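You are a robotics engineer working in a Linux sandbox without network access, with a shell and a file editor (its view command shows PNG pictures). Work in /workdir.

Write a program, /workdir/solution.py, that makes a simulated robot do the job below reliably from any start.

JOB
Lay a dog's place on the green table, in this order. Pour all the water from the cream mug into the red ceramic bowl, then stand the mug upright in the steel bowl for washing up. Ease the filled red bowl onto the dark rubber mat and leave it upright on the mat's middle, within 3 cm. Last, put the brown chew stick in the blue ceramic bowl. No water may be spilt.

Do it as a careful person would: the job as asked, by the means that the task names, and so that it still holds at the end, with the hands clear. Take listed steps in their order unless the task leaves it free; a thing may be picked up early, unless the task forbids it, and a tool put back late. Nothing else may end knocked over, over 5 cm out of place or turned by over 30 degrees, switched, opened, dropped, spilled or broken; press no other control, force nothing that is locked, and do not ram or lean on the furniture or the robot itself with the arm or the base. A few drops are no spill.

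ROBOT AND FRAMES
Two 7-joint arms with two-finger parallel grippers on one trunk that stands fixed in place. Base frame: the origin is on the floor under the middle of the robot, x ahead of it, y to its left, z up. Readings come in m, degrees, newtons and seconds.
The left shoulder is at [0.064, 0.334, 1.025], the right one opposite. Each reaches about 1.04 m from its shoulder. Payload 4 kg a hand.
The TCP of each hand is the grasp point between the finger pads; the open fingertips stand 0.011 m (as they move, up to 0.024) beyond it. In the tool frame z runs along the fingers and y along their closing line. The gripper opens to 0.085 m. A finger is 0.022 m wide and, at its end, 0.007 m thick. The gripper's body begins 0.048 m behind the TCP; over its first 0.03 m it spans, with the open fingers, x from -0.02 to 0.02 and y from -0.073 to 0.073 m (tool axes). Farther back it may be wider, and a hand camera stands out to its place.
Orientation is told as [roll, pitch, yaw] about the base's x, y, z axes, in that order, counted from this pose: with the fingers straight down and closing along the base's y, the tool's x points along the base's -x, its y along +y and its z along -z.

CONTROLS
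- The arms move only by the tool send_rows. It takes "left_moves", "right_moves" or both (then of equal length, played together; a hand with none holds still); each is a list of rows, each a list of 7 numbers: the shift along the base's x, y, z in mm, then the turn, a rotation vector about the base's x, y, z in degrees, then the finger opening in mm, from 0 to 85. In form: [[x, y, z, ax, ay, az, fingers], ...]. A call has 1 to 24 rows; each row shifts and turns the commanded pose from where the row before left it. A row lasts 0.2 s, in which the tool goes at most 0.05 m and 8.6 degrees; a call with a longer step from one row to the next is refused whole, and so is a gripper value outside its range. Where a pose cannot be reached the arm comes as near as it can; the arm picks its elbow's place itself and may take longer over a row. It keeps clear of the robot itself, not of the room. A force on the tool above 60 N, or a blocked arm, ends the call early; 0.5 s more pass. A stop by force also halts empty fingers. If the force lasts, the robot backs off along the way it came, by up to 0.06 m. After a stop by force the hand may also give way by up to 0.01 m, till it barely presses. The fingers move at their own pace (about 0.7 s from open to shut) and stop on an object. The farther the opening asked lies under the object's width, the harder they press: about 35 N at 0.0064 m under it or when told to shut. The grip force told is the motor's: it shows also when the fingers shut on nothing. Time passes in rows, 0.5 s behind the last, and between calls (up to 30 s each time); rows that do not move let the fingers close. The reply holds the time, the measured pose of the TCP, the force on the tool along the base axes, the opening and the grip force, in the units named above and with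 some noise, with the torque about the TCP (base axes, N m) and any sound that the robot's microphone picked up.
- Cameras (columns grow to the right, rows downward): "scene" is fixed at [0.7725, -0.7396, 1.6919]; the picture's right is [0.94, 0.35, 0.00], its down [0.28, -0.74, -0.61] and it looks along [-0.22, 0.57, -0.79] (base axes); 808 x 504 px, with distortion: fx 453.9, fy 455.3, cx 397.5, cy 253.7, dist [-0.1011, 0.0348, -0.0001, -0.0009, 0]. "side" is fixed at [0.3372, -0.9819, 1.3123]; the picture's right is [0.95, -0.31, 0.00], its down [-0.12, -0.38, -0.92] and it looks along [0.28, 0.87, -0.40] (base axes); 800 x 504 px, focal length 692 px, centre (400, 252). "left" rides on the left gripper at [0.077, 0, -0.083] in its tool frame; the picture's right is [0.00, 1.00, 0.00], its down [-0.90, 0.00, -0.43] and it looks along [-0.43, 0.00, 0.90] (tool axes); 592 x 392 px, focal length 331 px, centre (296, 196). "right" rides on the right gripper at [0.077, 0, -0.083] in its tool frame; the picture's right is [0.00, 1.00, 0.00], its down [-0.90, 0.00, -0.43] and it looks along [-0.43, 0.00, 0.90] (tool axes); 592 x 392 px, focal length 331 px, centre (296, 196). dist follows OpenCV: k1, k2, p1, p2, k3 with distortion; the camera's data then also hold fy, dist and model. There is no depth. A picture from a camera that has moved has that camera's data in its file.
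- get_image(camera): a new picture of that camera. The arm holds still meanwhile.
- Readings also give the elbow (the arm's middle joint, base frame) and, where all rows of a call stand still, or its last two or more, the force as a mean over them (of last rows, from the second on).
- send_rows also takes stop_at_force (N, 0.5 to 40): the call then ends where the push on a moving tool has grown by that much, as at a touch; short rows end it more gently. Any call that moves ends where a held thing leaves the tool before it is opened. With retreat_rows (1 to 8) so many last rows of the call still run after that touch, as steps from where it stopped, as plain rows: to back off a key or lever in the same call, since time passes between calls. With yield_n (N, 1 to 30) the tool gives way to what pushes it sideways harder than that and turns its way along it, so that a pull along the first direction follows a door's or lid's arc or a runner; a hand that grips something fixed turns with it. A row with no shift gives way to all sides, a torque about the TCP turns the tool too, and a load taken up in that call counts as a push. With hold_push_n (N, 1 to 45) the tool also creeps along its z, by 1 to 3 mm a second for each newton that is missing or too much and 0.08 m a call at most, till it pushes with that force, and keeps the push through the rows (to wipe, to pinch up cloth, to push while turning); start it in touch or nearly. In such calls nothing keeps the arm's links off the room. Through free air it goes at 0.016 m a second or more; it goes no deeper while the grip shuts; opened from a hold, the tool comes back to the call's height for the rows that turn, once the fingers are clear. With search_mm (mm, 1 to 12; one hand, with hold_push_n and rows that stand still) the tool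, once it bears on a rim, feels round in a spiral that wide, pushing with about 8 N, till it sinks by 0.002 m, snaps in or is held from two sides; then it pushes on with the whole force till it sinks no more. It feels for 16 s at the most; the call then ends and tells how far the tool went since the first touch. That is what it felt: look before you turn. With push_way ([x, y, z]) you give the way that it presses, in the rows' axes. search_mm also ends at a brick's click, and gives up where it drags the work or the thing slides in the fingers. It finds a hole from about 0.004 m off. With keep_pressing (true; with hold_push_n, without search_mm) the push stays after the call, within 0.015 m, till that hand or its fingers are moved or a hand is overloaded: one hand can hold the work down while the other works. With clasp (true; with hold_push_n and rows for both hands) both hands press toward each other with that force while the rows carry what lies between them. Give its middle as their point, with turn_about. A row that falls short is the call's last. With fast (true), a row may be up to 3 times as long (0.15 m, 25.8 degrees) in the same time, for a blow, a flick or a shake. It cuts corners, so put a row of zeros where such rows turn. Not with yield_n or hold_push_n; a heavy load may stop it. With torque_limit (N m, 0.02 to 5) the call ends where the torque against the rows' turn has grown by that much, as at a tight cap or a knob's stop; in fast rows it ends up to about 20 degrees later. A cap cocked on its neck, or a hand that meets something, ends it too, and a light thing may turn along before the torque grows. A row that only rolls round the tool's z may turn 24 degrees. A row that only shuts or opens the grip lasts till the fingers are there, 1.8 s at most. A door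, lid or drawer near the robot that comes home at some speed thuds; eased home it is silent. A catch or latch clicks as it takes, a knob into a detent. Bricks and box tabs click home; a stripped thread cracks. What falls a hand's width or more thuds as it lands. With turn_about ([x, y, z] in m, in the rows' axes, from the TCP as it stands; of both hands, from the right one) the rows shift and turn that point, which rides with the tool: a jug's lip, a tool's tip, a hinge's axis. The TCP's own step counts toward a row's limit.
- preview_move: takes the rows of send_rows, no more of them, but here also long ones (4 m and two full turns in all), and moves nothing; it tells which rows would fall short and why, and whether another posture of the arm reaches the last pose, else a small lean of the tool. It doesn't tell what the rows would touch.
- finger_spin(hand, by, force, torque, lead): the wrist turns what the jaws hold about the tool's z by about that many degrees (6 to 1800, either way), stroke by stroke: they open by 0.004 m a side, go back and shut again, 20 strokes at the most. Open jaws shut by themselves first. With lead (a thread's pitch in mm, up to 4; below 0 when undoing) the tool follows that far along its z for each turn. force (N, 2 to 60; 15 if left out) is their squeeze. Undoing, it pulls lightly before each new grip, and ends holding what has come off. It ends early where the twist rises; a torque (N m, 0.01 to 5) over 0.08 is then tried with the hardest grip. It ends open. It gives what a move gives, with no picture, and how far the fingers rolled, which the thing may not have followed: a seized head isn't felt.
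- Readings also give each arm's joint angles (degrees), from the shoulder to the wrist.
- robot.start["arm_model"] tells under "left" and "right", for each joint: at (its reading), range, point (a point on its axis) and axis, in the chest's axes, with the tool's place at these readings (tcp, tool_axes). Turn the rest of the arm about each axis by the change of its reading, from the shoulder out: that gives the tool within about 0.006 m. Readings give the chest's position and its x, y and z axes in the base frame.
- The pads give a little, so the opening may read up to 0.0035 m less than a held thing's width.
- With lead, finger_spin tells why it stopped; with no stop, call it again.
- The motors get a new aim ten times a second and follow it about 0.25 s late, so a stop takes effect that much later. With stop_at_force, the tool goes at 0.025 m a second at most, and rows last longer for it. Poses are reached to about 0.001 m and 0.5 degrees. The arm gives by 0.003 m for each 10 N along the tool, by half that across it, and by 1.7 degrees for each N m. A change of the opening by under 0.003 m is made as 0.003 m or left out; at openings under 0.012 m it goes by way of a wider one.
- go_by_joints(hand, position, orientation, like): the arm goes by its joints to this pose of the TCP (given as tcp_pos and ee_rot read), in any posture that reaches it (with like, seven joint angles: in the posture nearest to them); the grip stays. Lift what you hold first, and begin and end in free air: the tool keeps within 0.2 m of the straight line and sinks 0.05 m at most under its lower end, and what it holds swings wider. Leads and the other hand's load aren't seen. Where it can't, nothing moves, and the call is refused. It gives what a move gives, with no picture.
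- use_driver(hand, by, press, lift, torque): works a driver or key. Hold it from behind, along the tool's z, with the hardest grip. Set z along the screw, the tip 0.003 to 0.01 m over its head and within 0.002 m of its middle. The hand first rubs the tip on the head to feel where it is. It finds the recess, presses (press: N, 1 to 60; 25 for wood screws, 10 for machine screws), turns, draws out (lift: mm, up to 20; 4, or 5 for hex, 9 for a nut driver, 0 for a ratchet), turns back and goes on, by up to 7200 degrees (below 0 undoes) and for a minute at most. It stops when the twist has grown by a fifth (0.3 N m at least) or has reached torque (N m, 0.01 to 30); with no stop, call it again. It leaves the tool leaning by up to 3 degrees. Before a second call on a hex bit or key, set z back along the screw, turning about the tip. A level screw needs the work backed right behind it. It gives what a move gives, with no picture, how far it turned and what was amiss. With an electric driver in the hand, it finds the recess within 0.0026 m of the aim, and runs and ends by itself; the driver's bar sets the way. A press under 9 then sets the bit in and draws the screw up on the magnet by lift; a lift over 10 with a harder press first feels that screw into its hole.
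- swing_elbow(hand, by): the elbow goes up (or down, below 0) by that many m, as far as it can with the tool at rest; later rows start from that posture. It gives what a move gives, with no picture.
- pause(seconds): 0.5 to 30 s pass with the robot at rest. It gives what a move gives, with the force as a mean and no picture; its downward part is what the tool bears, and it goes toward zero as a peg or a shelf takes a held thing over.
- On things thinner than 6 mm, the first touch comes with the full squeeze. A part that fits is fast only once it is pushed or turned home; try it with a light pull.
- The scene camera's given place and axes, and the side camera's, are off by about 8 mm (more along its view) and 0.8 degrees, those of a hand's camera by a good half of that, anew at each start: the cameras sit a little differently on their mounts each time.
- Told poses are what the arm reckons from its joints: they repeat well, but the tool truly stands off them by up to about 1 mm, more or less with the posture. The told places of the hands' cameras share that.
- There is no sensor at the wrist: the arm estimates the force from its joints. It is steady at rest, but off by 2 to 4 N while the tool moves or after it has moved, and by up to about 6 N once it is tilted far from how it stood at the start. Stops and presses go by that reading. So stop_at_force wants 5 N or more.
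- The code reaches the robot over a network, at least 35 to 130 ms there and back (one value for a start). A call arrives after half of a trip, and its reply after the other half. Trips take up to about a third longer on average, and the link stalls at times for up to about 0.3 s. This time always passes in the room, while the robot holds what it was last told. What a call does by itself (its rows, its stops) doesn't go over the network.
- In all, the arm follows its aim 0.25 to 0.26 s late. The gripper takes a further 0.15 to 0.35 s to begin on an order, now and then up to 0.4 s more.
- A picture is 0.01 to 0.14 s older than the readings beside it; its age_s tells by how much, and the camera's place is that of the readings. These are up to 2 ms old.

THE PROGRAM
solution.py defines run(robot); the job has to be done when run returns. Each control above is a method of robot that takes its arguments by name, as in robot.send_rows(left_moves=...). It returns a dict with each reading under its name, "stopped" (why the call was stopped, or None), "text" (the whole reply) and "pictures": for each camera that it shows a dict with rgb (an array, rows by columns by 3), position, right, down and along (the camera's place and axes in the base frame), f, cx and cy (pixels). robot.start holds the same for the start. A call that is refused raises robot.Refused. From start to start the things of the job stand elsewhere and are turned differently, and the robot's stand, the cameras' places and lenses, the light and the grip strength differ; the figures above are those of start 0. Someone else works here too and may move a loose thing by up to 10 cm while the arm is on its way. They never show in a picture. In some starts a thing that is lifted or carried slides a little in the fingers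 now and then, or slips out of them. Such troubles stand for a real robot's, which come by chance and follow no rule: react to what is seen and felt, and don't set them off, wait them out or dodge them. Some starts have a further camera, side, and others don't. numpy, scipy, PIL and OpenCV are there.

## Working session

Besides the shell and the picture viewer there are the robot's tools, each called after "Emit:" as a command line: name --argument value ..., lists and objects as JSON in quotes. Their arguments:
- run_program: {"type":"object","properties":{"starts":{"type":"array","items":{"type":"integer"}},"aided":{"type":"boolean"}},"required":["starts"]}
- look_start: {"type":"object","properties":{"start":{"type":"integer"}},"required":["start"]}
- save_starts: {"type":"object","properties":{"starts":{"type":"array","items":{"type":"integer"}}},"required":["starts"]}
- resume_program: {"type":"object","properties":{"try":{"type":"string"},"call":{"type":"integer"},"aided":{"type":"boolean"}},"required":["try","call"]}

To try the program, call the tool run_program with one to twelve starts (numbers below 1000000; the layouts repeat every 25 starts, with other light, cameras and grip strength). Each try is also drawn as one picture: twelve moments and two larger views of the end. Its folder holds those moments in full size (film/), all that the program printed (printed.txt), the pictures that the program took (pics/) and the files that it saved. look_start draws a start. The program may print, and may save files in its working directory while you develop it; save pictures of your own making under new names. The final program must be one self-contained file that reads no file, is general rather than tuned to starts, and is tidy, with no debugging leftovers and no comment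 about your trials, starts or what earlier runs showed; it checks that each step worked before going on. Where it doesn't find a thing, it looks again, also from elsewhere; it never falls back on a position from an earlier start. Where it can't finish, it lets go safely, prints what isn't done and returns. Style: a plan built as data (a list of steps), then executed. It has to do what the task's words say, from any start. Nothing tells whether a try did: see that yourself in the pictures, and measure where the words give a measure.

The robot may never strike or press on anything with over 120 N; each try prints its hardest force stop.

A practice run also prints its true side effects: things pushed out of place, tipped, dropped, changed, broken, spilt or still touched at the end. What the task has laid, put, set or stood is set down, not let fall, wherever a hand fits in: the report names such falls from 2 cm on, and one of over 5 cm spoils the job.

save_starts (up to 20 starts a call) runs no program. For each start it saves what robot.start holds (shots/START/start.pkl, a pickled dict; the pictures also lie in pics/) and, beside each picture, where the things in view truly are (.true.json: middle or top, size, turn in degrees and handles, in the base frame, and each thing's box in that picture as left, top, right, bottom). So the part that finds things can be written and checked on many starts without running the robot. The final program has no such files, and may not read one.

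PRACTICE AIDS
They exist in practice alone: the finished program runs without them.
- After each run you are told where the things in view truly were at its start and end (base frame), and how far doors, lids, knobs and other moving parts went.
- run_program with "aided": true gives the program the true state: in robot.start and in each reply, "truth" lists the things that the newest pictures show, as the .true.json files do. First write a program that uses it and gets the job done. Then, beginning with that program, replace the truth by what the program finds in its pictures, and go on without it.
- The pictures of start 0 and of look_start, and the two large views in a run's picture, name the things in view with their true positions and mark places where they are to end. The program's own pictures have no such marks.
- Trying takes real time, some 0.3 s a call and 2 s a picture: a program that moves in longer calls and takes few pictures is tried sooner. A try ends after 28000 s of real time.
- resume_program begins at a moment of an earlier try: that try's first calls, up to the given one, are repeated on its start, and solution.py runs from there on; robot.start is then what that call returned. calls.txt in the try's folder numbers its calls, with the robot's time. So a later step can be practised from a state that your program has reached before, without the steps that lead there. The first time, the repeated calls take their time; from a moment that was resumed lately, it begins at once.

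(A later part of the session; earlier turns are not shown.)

View /workdir/v/b.png

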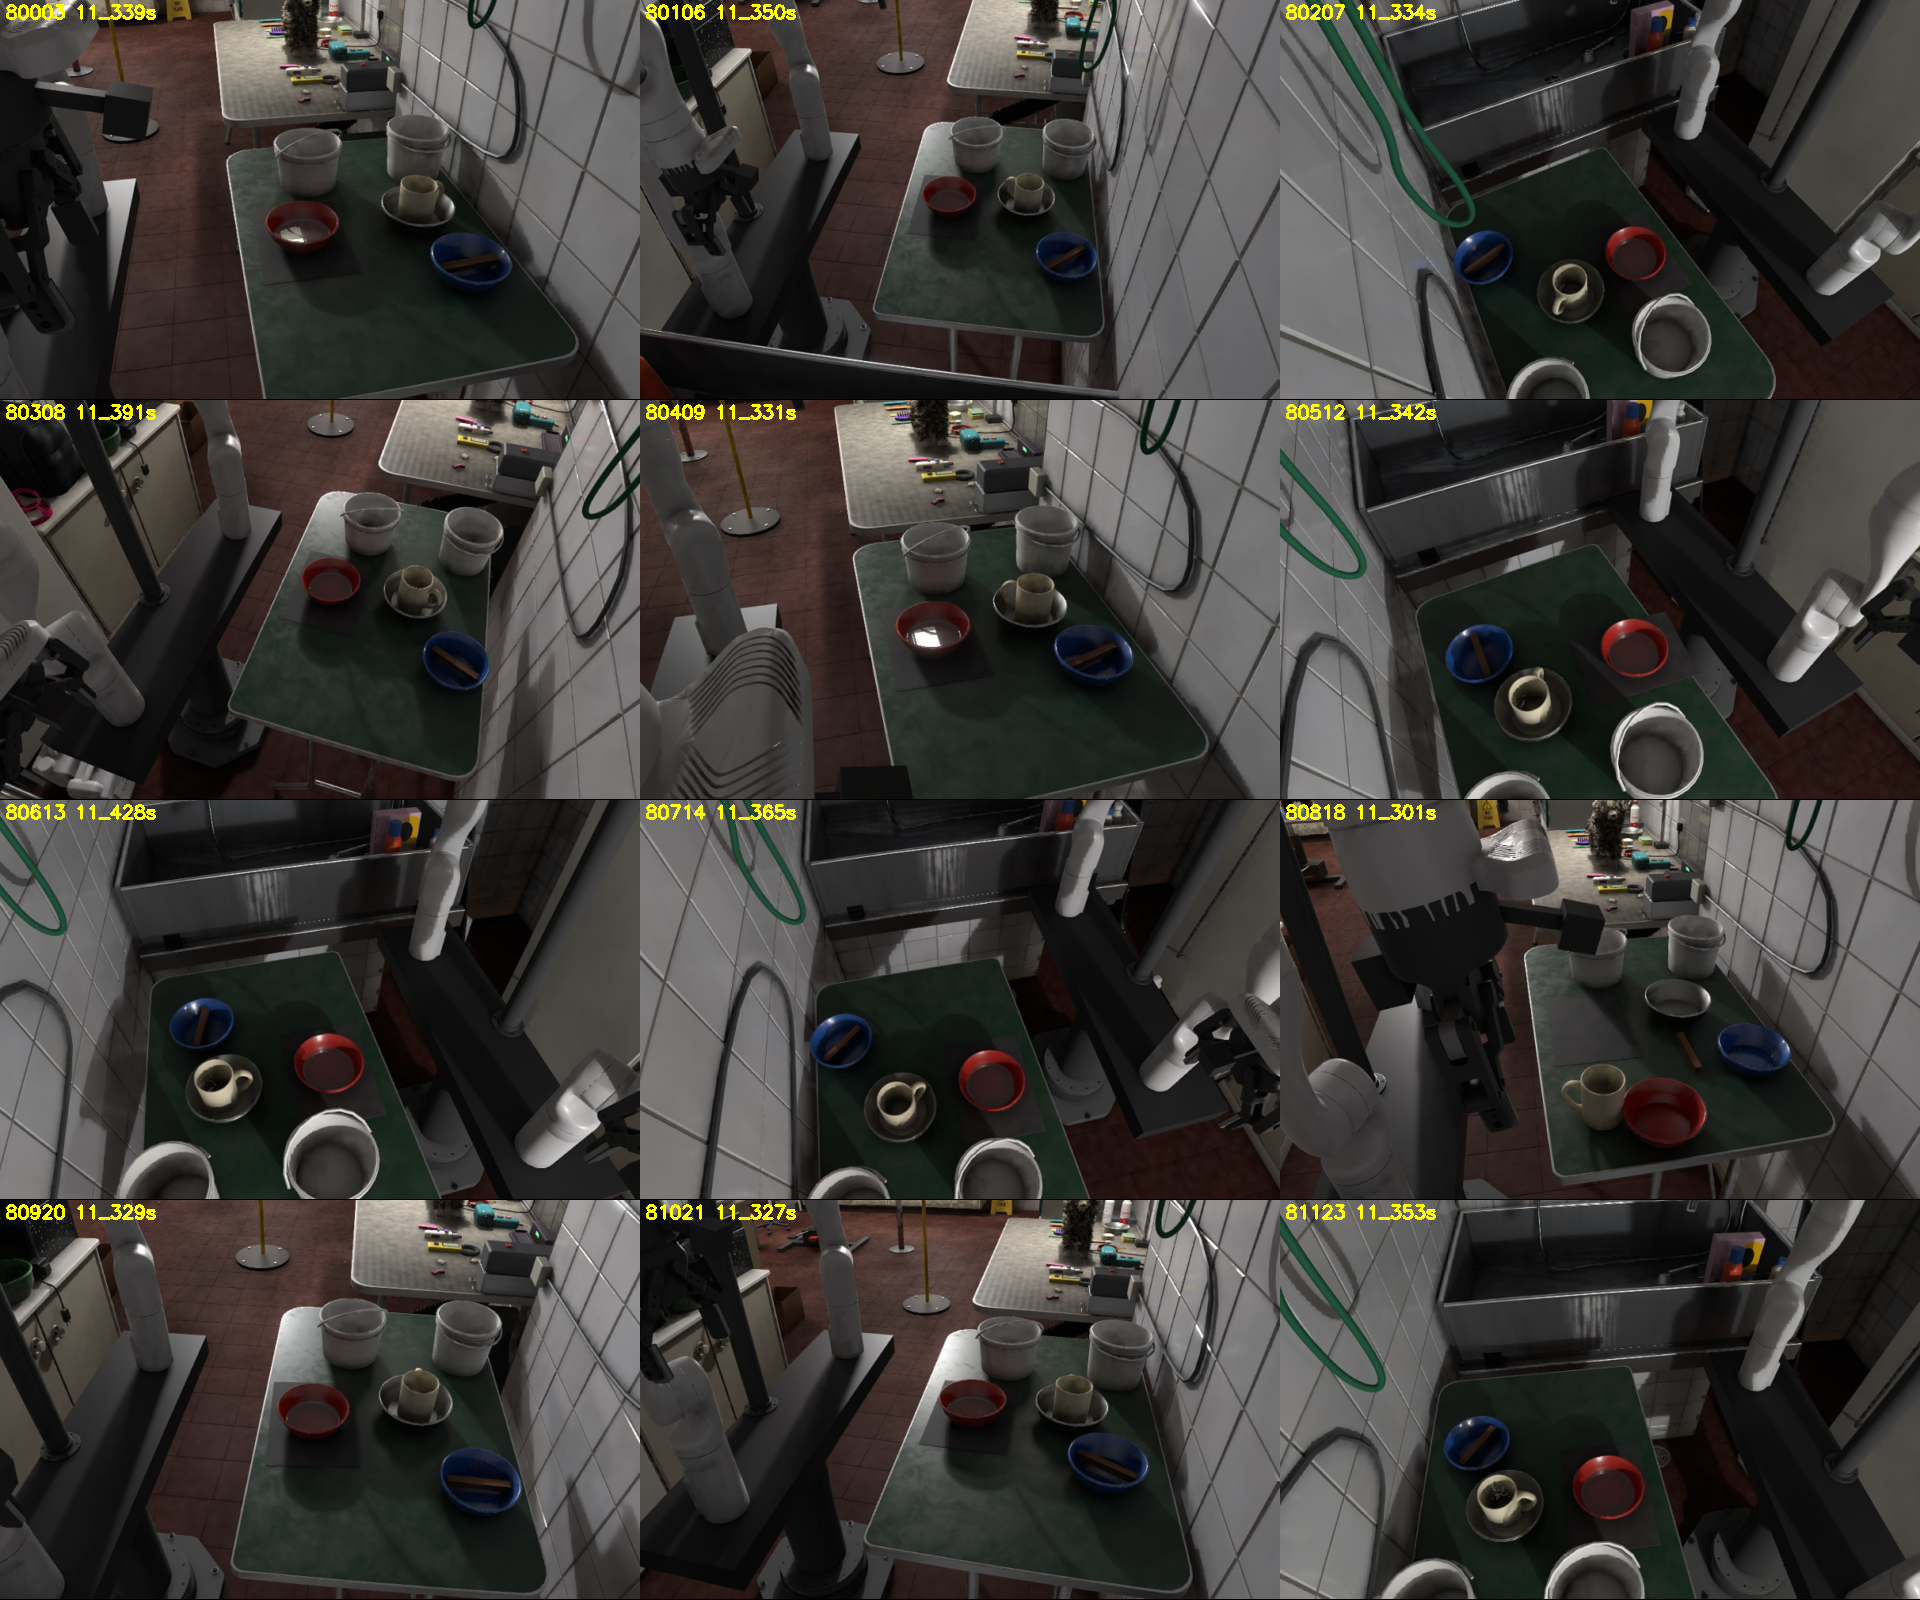

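```bash
cd /workdir && cat dev/p0_head.py dev/p2_plan.py
```

```text
"""Lay a dog's place: pour the mug into the red bowl, stand the mug in the steel bowl,
ease the red bowl onto the mat and put the chew stick in the blue bowl.

Lengths are in metres and angles in degrees (joint angles in radians). A pose is a 4 x 4 matrix
in the base frame. Every motion is first rehearsed on a model of the arm and of the room.
"""
from collections import Counter
from dataclasses import dataclass, field, replace
from itertools import product
from typing import Callable

import cv2
import numpy as np
from scipy.optimize import least_squares
from scipy.spatial.transform import Rotation

HANDS = ("right", "left")
TABLE_Z = 0.80
OPEN = 0.085


@dataclass(frozen=True)
class Vessel:
    """An upright round thing."""
    radius: float
    foot_radius: float
    height: float
    floor: float


VESSELS = {
    "mug": Vessel(0.040, 0.038, 0.094, 0.006),
    "red bowl": Vessel(0.075, 0.052, 0.045, 0.005),
    "blue bowl": Vessel(0.075, 0.052, 0.045, 0.005),
    "steel bowl": Vessel(0.080, 0.056, 0.048, 0.002),
}
MUG, BOWL = VESSELS["mug"], VESSELS["red bowl"]
HANDLE_REACH = 0.077
MAT_SIZE = (0.26, 0.19, 0.002)
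STICK_SIZE = (0.12, 0.016, 0.016)


@dataclass(frozen=True)
class Home:
    """Where a thing belongs: on what, how near to its middle it rests on it, and how high above the table."""
    support: str
    reach: float
    lift: float


HOMES = {
    "mug": Home("steel bowl", 0.04, 0.004),
    "red bowl": Home("mat", 0.08, MAT_SIZE[2]),
    "stick": Home("blue bowl", 0.05, 0.016),
}


class Setback(Exception):
    """A step did not go as planned; it may be tried again."""


class Moved(Setback):
    """A thing has been moved, so that the motion has to be planned anew."""


class Impossible(Exception):
    """The job cannot be taken any further."""


# ---------------------------------------------------------------- geometry

def shift(x=0.0, y=0.0, z=0.0):
    pose = np.eye(4)
    pose[:3, 3] = x, y, z
    return pose


def turn(axis, degrees):
    i, j = {"x": (1, 2), "y": (2, 0), "z": (0, 1)}[axis]
    c, s = np.cos(np.radians(degrees)), np.sin(np.radians(degrees))
    pose = np.eye(4)
    pose[i, i], pose[i, j], pose[j, i], pose[j, j] = c, -s, s, c
    return pose


def nudge(values):
    """The pose given by a shift and a rotation vector (radians)."""
    pose = shift(*values[:3])
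    pose[:3, :3] = cv2.Rodrigues(np.array(values[3:6]))[0]
    return pose


def standing(xy, height=0.0, yaw=0.0):
    """The pose of an upright thing whose foot is `height` above the table."""
    return shift(xy[0], xy[1], TABLE_Z + height) @ turn("z", yaw)


def leaning(lean):
    """Fingers down, then leant toward +x, with the hand's camera on the upper side."""
    return turn("y", -lean) @ turn("x", 180)


def raised(pose, height):
    return shift(z=height) @ pose


def carry_points(pose, points):
    return np.asarray(points) @ np.swapaxes(pose[..., :3, :3], -1, -2) + pose[..., None, :3, 3]


def wrap(degrees, period=360.0):
    return (degrees + period / 2) % period - period / 2


def heading(degrees):
    return np.stack([np.cos(np.radians(degrees)), np.sin(np.radians(degrees))], axis=-1)


def bearing(vector):
    return np.degrees(np.arctan2(vector[1], vector[0]))


def yaw_of(pose):
    return bearing(pose[:2, 0])


def tilt_of(pose):
    return np.degrees(np.arccos(np.clip(pose[2, 2], -1, 1)))


def distance(a, b):
    return float(np.linalg.norm(np.asarray(a) - b))


def differ(a, b, length, angle):
    """Whether two poses lie more than a length or an angle apart."""
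    return Path([a, b]).durations(length, angle)[0] > 1


def at_height(xy, z):
    """Points with one more coordinate."""
    return np.concatenate([xy, np.full(xy.shape[:-1] + (1,), z)], axis=-1)


def grid(low, high, step):
    return np.stack(np.meshgrid(*(np.arange(a, b, step) for a, b in zip(low, high)), indexing="ij"), axis=-1)


def ring(radius, z=0.0, count=72):
    return np.c_[radius * heading(np.arange(count) * 360 / count), np.full(count, z)]


class Path:
    """Straight moves and shortest turns through a list of poses."""

    def __init__(self, poses):
        self.poses = np.array(poses)
        axes = self.poses[:, :3, :3]
        self.shifts = np.diff(self.poses[:, :3, 3], axis=0)
        self.turns = Rotation.from_matrix(axes[1:] @ axes[:-1].transpose(0, 2, 1)).as_rotvec()

    def durations(self, speed, turn_speed):
        return np.maximum(np.linalg.norm(self.shifts, axis=1) / speed,
                          np.degrees(np.linalg.norm(self.turns, axis=1)) / turn_speed) + 1e-9

    def at(self, times, durations):
        index = np.interp(times, np.r_[0, np.cumsum(durations)], np.arange(len(self.poses)))
        leg = np.minimum(index.astype(int), len(durations) - 1)
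        part = (index - leg)[:, None]
        poses = self.poses[leg]
        poses[:, :3, :3] = Rotation.from_rotvec(self.turns[leg] * part).as_matrix() @ poses[:, :3, :3]
        poses[:, :3, 3] += self.shifts[leg] * part
        return poses

    def steps(self, length=0.035, angle=9.0):
        durations = self.durations(length, angle)
        count = int(np.ceil(durations.sum()))
        return self.at(np.arange(1, count + 1) * durations.sum() / count, durations)


# ---------------------------------------------------------------- rehearsing motions

WRIST = np.array([0.0, 0.0, -0.31, 1.0])    # in the tool frame
EASY_REACH, FULL_REACH = 0.70, 0.73         # from the shoulder to the wrist


class Arm:
    """Kinematics of one arm, for many postures at once."""

    def __init__(self, start, hand):
        model = start["arm_model"][hand]
        chest, origin = np.array(start["chest axes"]).T, np.array(start["chest position"])
        self.hand = hand
        self.zero = np.radians(model["at"])
        self.low, self.high = np.radians(model["range"]).T
        self.points = np.array(model["point"]) @ chest.T + origin
        self.axes = np.array(model["axis"]) @ chest.T
        self.axes /= np.linalg.norm(self.axes, axis=1, keepdims=True)
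        self.cross = np.array([np.cross(np.eye(3), axis) for axis in self.axes])
        self.tcp = chest @ model["tcp"] + origin
        self.tool_axes = chest @ np.array(model["tool_axes"]).T
        self.shoulder = self.points[1]

    def frames(self, joints):
        """The tool's poses, and a point and the direction of each joint's axis."""
        count = len(joints)
        rotation, offset = np.tile(np.eye(3), (count, 1, 1)), np.zeros((count, 3))
        points, axes = np.empty((count, 7, 3)), np.empty((count, 7, 3))
        for j, cross in enumerate(self.cross):
            points[:, j] = rotation @ self.points[j] + offset
            axes[:, j] = rotation @ self.axes[j]
            angle = (joints[:, j] - self.zero[j])[:, None, None]
            rotation = rotation @ (np.eye(3) + np.sin(angle) * cross + (1 - np.cos(angle)) * (cross @ cross))
            offset = points[:, j] - rotation @ self.points[j]
        tools = np.tile(np.eye(4), (count, 1, 1))
        tools[:, :3, :3], tools[:, :3, 3] = rotation @ self.tool_axes, rotation @ self.tcp + offset
        return tools, points, axes

    def step(self, joints, goals):
        """The least joint motion toward the goals, as the controller makes it, and the miss before it."""
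        tools, points, axes = self.frames(joints)
        jacobian = np.concatenate([np.cross(axes, tools[:, None, :3, 3] - points), 0.3 * axes], axis=2)
        twist = np.cross(tools[:, :3, :3], goals[:, :3, :3], axis=1).sum(axis=2) / 2
        error = np.concatenate([goals[:, :3, 3] - tools[:, :3, 3], 0.3 * twist], axis=1)
        square = jacobian.transpose(0, 2, 1) @ jacobian + 2e-4 * np.eye(6)
        change = (jacobian @ np.linalg.solve(square, error[..., None]))[..., 0]
        change *= np.minimum(1, 0.4 / (np.abs(change).max(axis=1, keepdims=True) + 1e-9))
        return joints + change, np.linalg.norm(error, axis=1) + (np.einsum(
            "nij,nij->n", tools[:, :3, :3], goals[:, :3, :3]) < 1)

    def drawn_in(self, pose):
        """The pose, drawn toward the shoulder as far as it takes to keep the elbow bent."""
        *away, above = (pose @ WRIST)[:3] - self.shoulder
        excess = max(0.0, 1 - np.sqrt(max(EASY_REACH ** 2 - above ** 2, 0.0)) / np.hypot(*away))
        return shift(*(-excess * np.array(away))) @ pose

    def postures(self, goals, seeds=24):
        """For each goal, the distinct elbow-up postures that reach it."""
        goals = np.repeat(goals, seeds, axis=0)
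        spread = np.random.default_rng(0).uniform(-1, 1, (len(goals), 7))
        joints = np.radians([0, 40, 0, 90, 0, 0, 0] + spread * [70, 30, 90, 30, 130, 100, 130])
        for _ in range(30):
            joints, miss = self.step(joints, goals)
            joints = np.clip(wrap(joints, 2 * np.pi), self.low, self.high)
        found = []
        for group, misses in zip(joints.reshape(-1, seeds, 7), miss.reshape(-1, seeds)):
            distinct = []
            for posture in group[(misses < 1e-3) & (group[:, 1] > -0.2) & (np.abs(group[:, 2]) < 2.0)]:
                if all(np.abs(posture - other).max() > 0.35 for other in distinct):
                    distinct.append(posture)
            found.append(distinct)
        return found


def hand_balls(opening):
    """Balls (x, y, z, radius) in the tool frame that cover the hand; the first two are the finger tips."""
    half, advance = opening / 2, 0.013 * (1 - (opening / OPEN) ** 2)
    finger = [(half + 0.003, advance + 0.002, 0.009), (half + 0.008, advance - 0.020, 0.012),
              (half + 0.018, advance - 0.040, 0.015), (half / 2 + 0.036, advance / 2 - 0.058, 0.015),
              (0.058, -0.078, 0.016)]
    body = [(0, 0, -0.078, 0.03), (0, 0, -0.115, 0.045), (0.085, 0, -0.098, 0.021),
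            (0.05, 0, -0.145, 0.04), (-0.045, 0, -0.098, 0.025)]
    wrist = [(0, 0, z, 0.048) for z in (-0.16, -0.21, -0.26, -0.31)]
    return np.array([(0, side * y, z, r) for y, z, r in finger for side in (-1, 1)] + body + wrist)


def link_points(points):
    """Points along the upper arm and the forearm."""
    part = np.linspace(0, 1, 5)[None, :, None]
    return np.concatenate([points[:, [a]] * (1 - part) + points[:, [b]] * part for a, b in ((1, 3), (3, 5))], axis=1)


@dataclass
class Room:
    """What an arm has to keep clear of. Tubes stand upright: (x, y, inner radius, outer radius, top)."""
    table: np.ndarray
    clutter: Clutter
    tubes: list
    robot_balls: np.ndarray

    def clearance(self, centres, radii):
        """The gaps of balls to the things on the table, and to what may stand or hang beyond its far and side edges."""
        (_, right), (far, left) = self.table
        x, y, z = np.moveaxis(centres, -1, 0)
        sides = [(far + 0.015 - x, 0.0), (far - 0.11 - x, 1.18 - z), (np.minimum(y - right, left - y) + 0.07, z - 0.94),
                 (self.clutter.beside(centres[..., :2]), z - Clutter.TOP)]
        for tube_x, tube_y, inner, outer, top in self.tubes:
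            away = np.hypot(x - tube_x, y - tube_y)
            sides.append((np.maximum(away - outer, inner - away), z - top))
        gaps = [np.hypot(np.maximum(beside, 0), np.maximum(above, 0)) for beside, above in sides]
        return np.min(gaps, axis=0) - radii

    def free_floor(self, xy):
        """How much bare table there is round spots."""
        gaps = [(xy - self.table[0]).min(axis=-1), (self.table[1] - xy).min(axis=-1), self.clutter.beside(xy)]
        return np.min(gaps + [np.linalg.norm(xy - tube[:2], axis=-1) - tube[3] for tube in self.tubes], axis=0)


def ease(arm, room, joints, balls, load=None):
    """How comfortable postures are: 1 is roomy, 0 is at a joint's end, stretched out or touching something.

    load holds, for each posture, balls round the held thing in the tool frame.
    """
    tools, points, _ = arm.frames(joints)
    travel = np.degrees(np.minimum(joints - arm.low, arm.high - joints))
    hand, links = carry_points(tools, balls[:, :3]), link_points(points)
    bulky = balls[:, 3] > 0.02
    column = np.array([[*arm.shoulder[:2], z, 0.07] for z in (0.78, 0.86, 0.94, 1.02)])

    def gap(centres, radii, obstacles):
        spans = np.linalg.norm(centres[:, :, None] - obstacles[:, :3], axis=-1)
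        return (spans - obstacles[:, 3] - np.reshape(radii, (-1, 1))).min(axis=(1, 2))

    measures = [
        np.ones(len(joints)),
        (travel.min(axis=1) - 2) / 15,
        (np.degrees(joints[:, 3]) - 10) / 32,
        (room.clearance(hand, balls[:, 3]) / np.where(bulky, 0.025, 0.010)).min(axis=1),
        (hand[:, bulky, 2] - balls[bulky, 3] - TABLE_Z).min(axis=1) / 0.02,
        room.clearance(links, 0.055).min(axis=1) / 0.04,
        (links[:, :, 2].min(axis=1) - TABLE_Z - 0.12) / 0.05,
        (gap(hand[:, bulky], balls[bulky, 3], np.r_[room.robot_balls, column]) - 0.02) / 0.04,
        (gap(links[:, 2:], 0.055, room.robot_balls) - 0.02) / 0.04]
    if load is not None:
        measures.append(room.clearance(carry_points(tools, load[..., :3]), load[..., 3]).min(axis=1) / 0.012)
    return np.min(measures, axis=0)


@dataclass
class Course:
    """A rehearsed motion so far: where it ends, its tightest spot, its cost and the choices made.

    grasp is the tool's pose in the frame of the thing that is taken.
    """
    arm: Arm
    joints: np.ndarray
    pose: np.ndarray
    grasp: np.ndarray
    ease: float = 1.0
    cost: float = 0.0
    choices: dict = field(default_factory=dict)

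    @property
    def thing(self):
        return self.pose @ np.linalg.inv(self.grasp)

    def __getitem__(self, name):
        return self.choices[name]


def best(courses, keep):
    """The best few courses, with two postures at most for the same motion."""
    kept, seen = [], {}
    for course in sorted(courses, key=lambda c: c.cost - c.ease):
        key = (course.arm.hand, course.pose.round(3).tobytes(), course.grasp.round(3).tobytes())
        seen[key] = seen.get(key, 0) + 1
        if seen[key] <= 2:
            kept.append(course)
    return kept[:keep]


def extend(courses, room, balls, options, load=None):
    """Rehearse each (tool poses, cost, choices) of options(course) after each course; keep the feasible ones."""
    trials = [(course, Path([course.pose, *poses]).steps(), cost, choices)
              for course in courses for poses, cost, choices in options(course)]
    if not trials:
        return []
    arm = courses[0].arm
    joints = np.array([trial[0].joints for trial in trials])
    comfort = np.array([trial[0].ease for trial in trials])
    lengths = np.array([len(trial[1]) for trial in trials])
    if load is not None:
        centres = carry_points(np.linalg.inv([trial[0].grasp for trial in trials]), load[:, :3])
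        load = np.concatenate([centres, np.broadcast_to(load[:, 3:], (len(trials), len(load), 1))], axis=2)
    for index in range(lengths.max()):
        live = np.flatnonzero((comfort > 0) & (lengths > index))
        if not len(live):
            break
        goals = np.array([trials[i][1][index] for i in live])
        moved = joints[live]
        for _ in range(3):
            moved, miss = arm.step(moved, goals)
        smooth = (32 - np.degrees(np.abs(moved - joints[live]).max(axis=1))) / 14
        roomy = ease(arm, room, moved, balls, None if load is None else load[live])
        comfort[live] = np.min([comfort[live], smooth, roomy, np.where(miss < 0.003, 1, -1)], axis=0)
        joints[live] = moved
    return [replace(course, joints=posture, pose=steps[-1], ease=margin, cost=course.cost + cost,
                    choices={**course.choices, **choices})
            for (course, steps, cost, choices), posture, margin in zip(trials, joints, comfort) if margin > 0]
```

```bash
cd /workdir && sed -n 1,345p dev/p3_job.py
```

```text
# ---------------------------------------------------------------- the robot

class Rig:
    """The robot's controls, in terms of poses."""
    ROW_TIME = 0.2

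    def __init__(self, robot):
        self.robot, self.state = robot, dict(robot.start)
        self.arms = {hand: Arm(robot.start, hand) for hand in HANDS}
        self.asked = dict.fromkeys(HANDS, OPEN)

    def call(self, control, **arguments):
        try:
            reply = getattr(self.robot, control)(**arguments)
        except self.robot.Refused as refusal:
            raise Setback(f"{control} was refused: {refusal}") from refusal
        self.state.update(reply)
        return reply

    def pose(self, hand):
        pose = shift(*self.state[f"{hand}_tcp_pos"])
        pose[:3, :3] = Rotation.from_euler("xyz", self.state[f"{hand}_ee_rot"], degrees=True).as_matrix()
        return pose @ turn("y", 180)

    def joints(self, hand):
        return np.radians(self.state[f"{hand}_joint angles"])

    def width(self, hand):
        return self.state[f"{hand}_opening"]

    def upward_force(self, hand):
        return self.state[f"{hand}_wrist_force"][2]

    def balls(self, hand):
        """Balls round the arm and its hand, as they stand."""
        _, points, _ = self.arms[hand].frames(self.joints(hand)[None])
        balls = hand_balls(self.width(hand))
        links = np.r_[link_points(points)[0], [[*points[0, 0, :2], z] for z in (0.8, 0.9)]]
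        return np.r_[np.c_[carry_points(self.pose(hand), balls[:, :3]), balls[:, 3]], at_height(links, 0.06)]

    def send(self, hand, rows, touch=None):
        arguments = {f"{hand}_moves": at_height(rows, self.asked[hand] * 1000).tolist()}
        if touch:
            arguments["stop_at_force"] = touch
        return self.call("send_rows", **arguments)["stopped"]

    def move(self, hand, poses, speed=0.2, turn_speed=35.0, touch=None):
        """Go through the poses, starting and stopping softly. With touch (N), tell whether a touch ended it."""
        path = Path([self.pose(hand), *poses])
        durations = path.durations(speed * self.ROW_TIME, turn_speed * self.ROW_TIME)
        calls = int(np.ceil(durations.sum() / 21))
        share = durations.sum() / calls
        count = int(np.ceil(share)) + 3
        pace = np.minimum(4, np.minimum(np.arange(1, count + 1), np.arange(count, 0, -1)))
        for call in range(calls):
            goals = path.at((call + np.cumsum(pace) / pace.sum()) * share, durations)
            rows = Path([self.pose(hand), *goals])
            stopped = self.send(hand, np.c_[rows.shifts * 1000, np.degrees(rows.turns)], touch)
            if stopped and touch:
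                return True
            if stopped:
                raise Setback(stopped)
            if differ(self.pose(hand), goals[-1], 0.008, 3.0):
                raise Setback(f"the {hand} hand fell short of its goal")
        return False

    def grip(self, hand, opening):
        if opening != self.asked[hand]:
            self.asked[hand] = opening
            self.send(hand, np.zeros((1, 6)))

    def repose(self, hand, pose, joints):
        """Go by the joints to a pose in free air, in the given posture; tell whether there was a way."""
        if np.abs(joints - self.joints(hand)).max() < 0.05:
            return True
        angles = Rotation.from_matrix((pose @ turn("y", 180))[:3, :3]).as_euler("xyz", degrees=True)
        try:
            reply = self.call("go_by_joints", hand=hand, position=pose[:3, 3].tolist(), orientation=angles.tolist(),
                              like=np.degrees(joints).tolist())
        except Setback:
            return False
        if reply["stopped"]:
            raise Setback(reply["stopped"])
        return True


# ---------------------------------------------------------------- handling things

@dataclass(frozen=True)
class Handling:
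    """How a thing is taken and carried."""
    opening: float      # of the fingers on their way to the thing
    grip: float         # the opening asked for in the grip
    widths: tuple       # the least and the most that the opening reads in a good grip
    slack: tuple        # the slide and the tilt in the fingers that call for a new grip
    speed: float
    turn_speed: float
    balls: np.ndarray


HANDLING = {
    "mug": Handling(OPEN, 0.0, (0.072, 0.083), (0.012, 18.0), 0.09, 22.0,
                    at_height(np.r_[ring(0.034, 0.005, 12), ring(0.034, 0.089, 12)], 0.005)),
    "red bowl": Handling(0.030, 0.0, (0.002, 0.012), (0.009, 12.0), 0.05, 12.0,
                         at_height(np.r_[ring(0.070, 0.040, 24), ring(0.047, 0.005, 16)], 0.005)),
    # The stick is brittle, so the fingers do not shut on it with their full force.
    "stick": Handling(0.032, 0.011, (0.0125, 0.024), (0.020, 25.0), 0.12, 30.0,
                      np.array([(x, 0, 0.008, 0.008) for x in np.linspace(-0.052, 0.052, 7)])),
}
STANDOFF = 0.10         # from a grasp back along the fingers
JUST_CLEAR = 0.017      # height of a thing that is carried low
OVER_BOWLS = 0.063      # height of a thing that is carried over the bowls
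GUARD_FORCE, TOUCH_FORCE = 8.0, 6.0
LEG_TIME = 3.0          # seconds of carrying between two looks at the load


@dataclass
class Hold:
    """A thing in a hand, with the tool's pose in the thing's frame: as it was taken, and now."""
    name: str
    hand: str
    first_grasp: np.ndarray
    grasp: np.ndarray

    def check(self):
        """The thing may not have slid or tipped far in the fingers. A turn about its own axis does no harm."""
        slide, tilt = HANDLING[self.name].slack
        before, now = ((np.hypot(*grasp[:2, 3]), grasp[2, 3]) for grasp in (self.first_grasp, self.grasp))
        if distance(before, now) > slide or tilt_of(self.first_grasp @ np.linalg.inv(self.grasp)) > tilt:
            raise Setback(f"the {self.name} is sliding out of the fingers")


def other(hand):
    return HANDS[1 - HANDS.index(hand)]


def choose(courses, purpose):
    if not courses:
        raise Setback(f"no way was found to {purpose}")
    return best(courses, 1)[0]


def level(pose, height):
    """The upright pose over the same spot, at a height above the table."""
    return standing(pose[:2, 3], height, yaw_of(pose))


class Job:
    """What is known of the robot and the table, and the motions that all steps share."""

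    def __init__(self, robot):
        self.rig, self.eyes = Rig(robot), Eyes(robot.start)
        self.hold = None
        self.surveyed = self.poured = False
        self.set_down, self.tried = set(), []
        self.eyes.see_table([self.view(camera, picture) for camera, picture in robot.start["pictures"].items()])

    # Looking

    def view(self, camera, picture):
        view = self.eyes.view(camera, picture)
        for hand in HANDS:
            view.hide(self.rig.balls(hand))
        return view

    def look(self, camera):
        return self.view(camera, self.rig.call("get_image", camera=camera)["pictures"][camera])

    def watch(self, name, planned, view):
        """Tell whether the view, or else a fixed camera, shows a thing; it must be near its planned pose."""
        for camera in (None, *filter(self.eyes.calibrated, self.eyes.fixed_cameras)):
            view = self.look(camera) if camera else view
            if self.hold:
                view.clear = view.without(carry_points(self.held_pose(), SHAPES[self.hold.name].hull(0.004)))
            if self.eyes.follow(name, view):
                if differ(planned, self.eyes.pose(name), 0.010, 10.0):
                    raise Moved(f"the {name} has been moved")
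                return True
        return False

    def survey(self, lookouts):
        """Look down on the table from each hand's lookouts; return the names of the things that were not found.

        A fixed camera that a waiting arm blocks looks again while the hands are at their lookouts.
        """
        views = [self.look(camera) for camera in self.eyes.fixed_cameras]
        top = at_height(grid(*self.eyes.table, 0.02), TABLE_Z)
        blocked = [view.camera.name for view in views if view.sample(view.clear, top).mean() < 0.5]
        for hand, spots in lookouts.items():
            for ahead, aside, yaw in spots:
                if self.go_near(hand, standing(self.eyes.table.mean(axis=0) + [ahead, aside], 0.39, yaw) @ leaning(25)):
                    views += [self.look(camera) for camera in (hand, *blocked)]
            self.park(hand)
        return self.eyes.survey(views)

    # Rehearsing

    def room(self, hand, ignored=None):
        tubes = []
        for name in sorted(set(self.eyes.places) - {ignored, "mat", self.hold and self.hold.name}):
            pose = self.eyes.pose(name)
            if name == "stick":
                parts = [(x, -1.0, 0.011) for x in np.linspace(-0.052, 0.052, 7)]
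            elif name == "mug":
                parts = [(0.0, -1.0, MUG.radius), (HANDLE_REACH - 0.012, -1.0, 0.014)]
            else:
                parts = [(0.0, VESSELS[name].radius - 0.018, VESSELS[name].radius)]
            tubes += [(*(pose @ [x, 0, 0, 1])[:2], inner, outer, pose[2, 3] + SHAPES[name].height)
                      for x, inner, outer in parts]
        mast = [(0.0, 0.0, z, 0.06) for z in np.arange(0.8, 1.8, 0.1)]
        return Room(self.eyes.table, self.eyes.clutter, tubes, np.r_[mast, self.rig.balls(other(hand))])

    def here(self, hand):
        grasp = self.hold.grasp if self.hold else np.eye(4)
        return [Course(self.rig.arms[hand], self.rig.joints(hand), self.rig.pose(hand), grasp)]

    def ways_up(self, course):
        """Ways from a low pose to the free air, away from the wall, where the arm may change its posture."""
        x, _, z = course.pose[:3, 3]
        back = min(0.0, self.eyes.table[1, 0] - 0.30 - x)
        for height, outward in product((1.09, 1.16), (0.0, 0.08)):
            away = course.pose[:2, 3] - course.arm.shoulder[:2]
            aside = outward * away / np.linalg.norm(away) if back == 0 else (back, 0.0)
            rise = max(height - z, 0.0)
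            steps = shift(z=min(rise, 0.06)), shift(*aside, rise)
            poses = [course.arm.drawn_in(step @ course.pose) for step in steps]
            yield poses, outward / 4, {"way up": poses}

    def ways_to_take(self, hand, name, grasps):
        """Rehearse coming down to each (grasp, cost) of a thing in each posture. What was tried before costs more."""
        arm, thing = self.rig.arms[hand], self.eyes.pose(name)
        tried = [pose for *what, pose in self.tried if what == [name, hand]]
        grasps = [(grasp, cost + 0.15 * sum(not differ(thing @ grasp, pose, 0.2, 15.0) for pose in tried))
                  for grasp, cost in grasps if distance((thing @ grasp @ WRIST)[:3], arm.shoulder) < FULL_REACH]
        grasps = sorted(grasps, key=lambda option: option[1])[:60]
        entries = [thing @ grasp @ shift(z=-STANDOFF) for grasp, _ in grasps]
        courses = [Course(arm, joints, entry, grasp, cost=cost, choices={"entry": (entry, joints)})
                   for (grasp, cost), entry, postures in zip(grasps, entries, arm.postures(entries) if entries else [])
                   for joints in postures]
        ways_in, entered = extend(courses, self.room(hand), hand_balls(OPEN), self.ways_up), {}
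        for course in sorted(ways_in, key=lambda way: way.ease - way.cost):
            entry, joints = course["entry"]
            entered[joints.tobytes()] = replace(course, pose=entry, joints=joints,
                                                choices={**course.choices, "posture": course.joints})
        return extend(list(entered.values()), self.room(hand, name), hand_balls(HANDLING[name].opening),
                      lambda course: [([thing @ course.grasp], 0.0, {})])

    def carry(self, courses, name, options):
        """Rehearse each (poses of the thing, cost, choices) of options(course) with the thing in the hand."""
        def tool_options(course):
            return [(np.array(poses) @ course.grasp, cost, choices) for poses, cost, choices in options(course)]

        handling = HANDLING[name]
        return courses and extend(courses, self.room(courses[0].arm.hand, name), hand_balls(np.mean(handling.widths)),
                                  tool_options, handling.balls)

    def leave(self, courses, name, lift):
        """Rehearse lowering the thing until it rests `lift` above the table, and drawing back from it."""
        def options(course):
            goal = level(course.thing, lift) @ course.grasp
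            return [([goal, goal @ shift(z=-STANDOFF)], 0.0, {})]

        return courses and extend(best(courses, 60), self.room(courses[0].arm.hand, name),
                                  hand_balls(HANDLING[name].opening), options)

    # Moving the empty hands

    def go_near(self, hand, pose):
        """Go to a pose in free air, or as near as the arm comes without stretching; tell whether there was a way."""
        arm = self.rig.arms[hand]
        pose, joints = arm.drawn_in(pose), np.radians([[0, 15, 0, 80, 0, 70, 0]])
        for _ in range(30):
            joints, _ = arm.step(joints, pose[None])
        return self.rig.repose(hand, pose, joints[0])

    def park(self, hand):
        """Rise into the free air and wait at the hand's own side."""
        x, _, z = self.rig.pose(hand)[:3, 3]
        if z < 1.08 or x > self.eyes.table[1, 0] - 0.28:
            here = self.here(hand)
            ways = best(extend(here, self.room(hand), hand_balls(self.rig.width(hand)), self.ways_up), 1)
            self.rig.move(hand, ways[0]["way up"] if ways else next(self.ways_up(here[0]))[0], 0.15)
        self.go_near(hand, shift(0.30, 1.55 * self.rig.arms[hand].shoulder[1], 1.22) @ leaning(10))
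        self.rig.grip(hand, OPEN)

    def clear_hands(self):
        """Put down what is held and take both hands out of the way."""
        if self.hold:
            self.put_down()
        for hand in sorted(HANDS, key=lambda hand: self.rig.pose(hand)[2, 3]):
            self.park(hand)

    # Taking, carrying and setting down

    def take(self, name, grasps, onward):
        """Take a thing, unless it is held, with the hand, grasp and posture that suit onward(courses) best."""
        if self.hold:
            return
        courses = [course for hand in HANDS for course in onward(best(self.ways_to_take(hand, name, grasps), 40))]
        for course in best(courses, 8):
            if self.rig.repose(course.arm.hand, course["way up"][-1], course["posture"]):
                break
        else:
            raise Setback(f"no way was found to take the {name} to where it belongs")
        rig, hand, handling, planned = self.rig, course.arm.hand, HANDLING[name], self.eyes.pose(name)
        self.set_down.discard(name)
        self.tried.append((name, hand, planned @ course.grasp))
        rig.move(hand, [course["way up"][0], course["entry"][0]])
        try:
            rig.grip(hand, handling.opening)
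            self.watch(name, planned, self.look(hand))
            for standoff in (0.065, 0.04, 0.02, 0.0):
                if rig.move(hand, [self.eyes.pose(name) @ course.grasp @ shift(z=-standoff)], 0.04, touch=GUARD_FORCE):
                    raise Setback(f"the hand touched something on its way to the {name}")
                if not self.watch(name, planned, self.look(hand)) and not self.eyes.lift(name, planned[:2, 3]):
                    raise Setback(f"no camera shows the {name} before the hand")
            rig.grip(hand, handling.grip)
            if not handling.widths[0] < rig.width(hand) < handling.widths[1]:
                rig.grip(hand, handling.opening)
                raise Setback(f"the fingers missed the {name}")
        except Setback:
            rig.move(hand, [course["entry"][0]], 0.06)
            raise
        grasp = np.linalg.inv(self.eyes.pose(name)) @ rig.pose(hand)
        self.hold = Hold(name, hand, grasp, grasp)
        self.eyes.forget(name)
        self.bring([raised(self.held_pose(), JUST_CLEAR)], speed=0.015)
        self.hold.check()

    def held_pose(self):
        return self.rig.pose(self.hold.hand) @ np.linalg.inv(self.hold.grasp)

    def still_held(self):
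        return self.rig.width(self.hold.hand) > HANDLING[self.hold.name].widths[0]

    def look_at_load(self):
        """See that the thing is still in the fingers, and how it lies in them."""
        hold = self.hold
        if not self.still_held():
            raise Setback(f"the {hold.name} has slipped out of the fingers")
        view, shape, tool = self.look(hold.hand), SHAPES[hold.name], self.rig.pose(hold.hand)
        edges, pivot = [(shape.colour, at_height(shape.top, shape.height), at_height(shape.normals, 0.0))], 0.10
        if hold.name == "mug" and self.poured:
```

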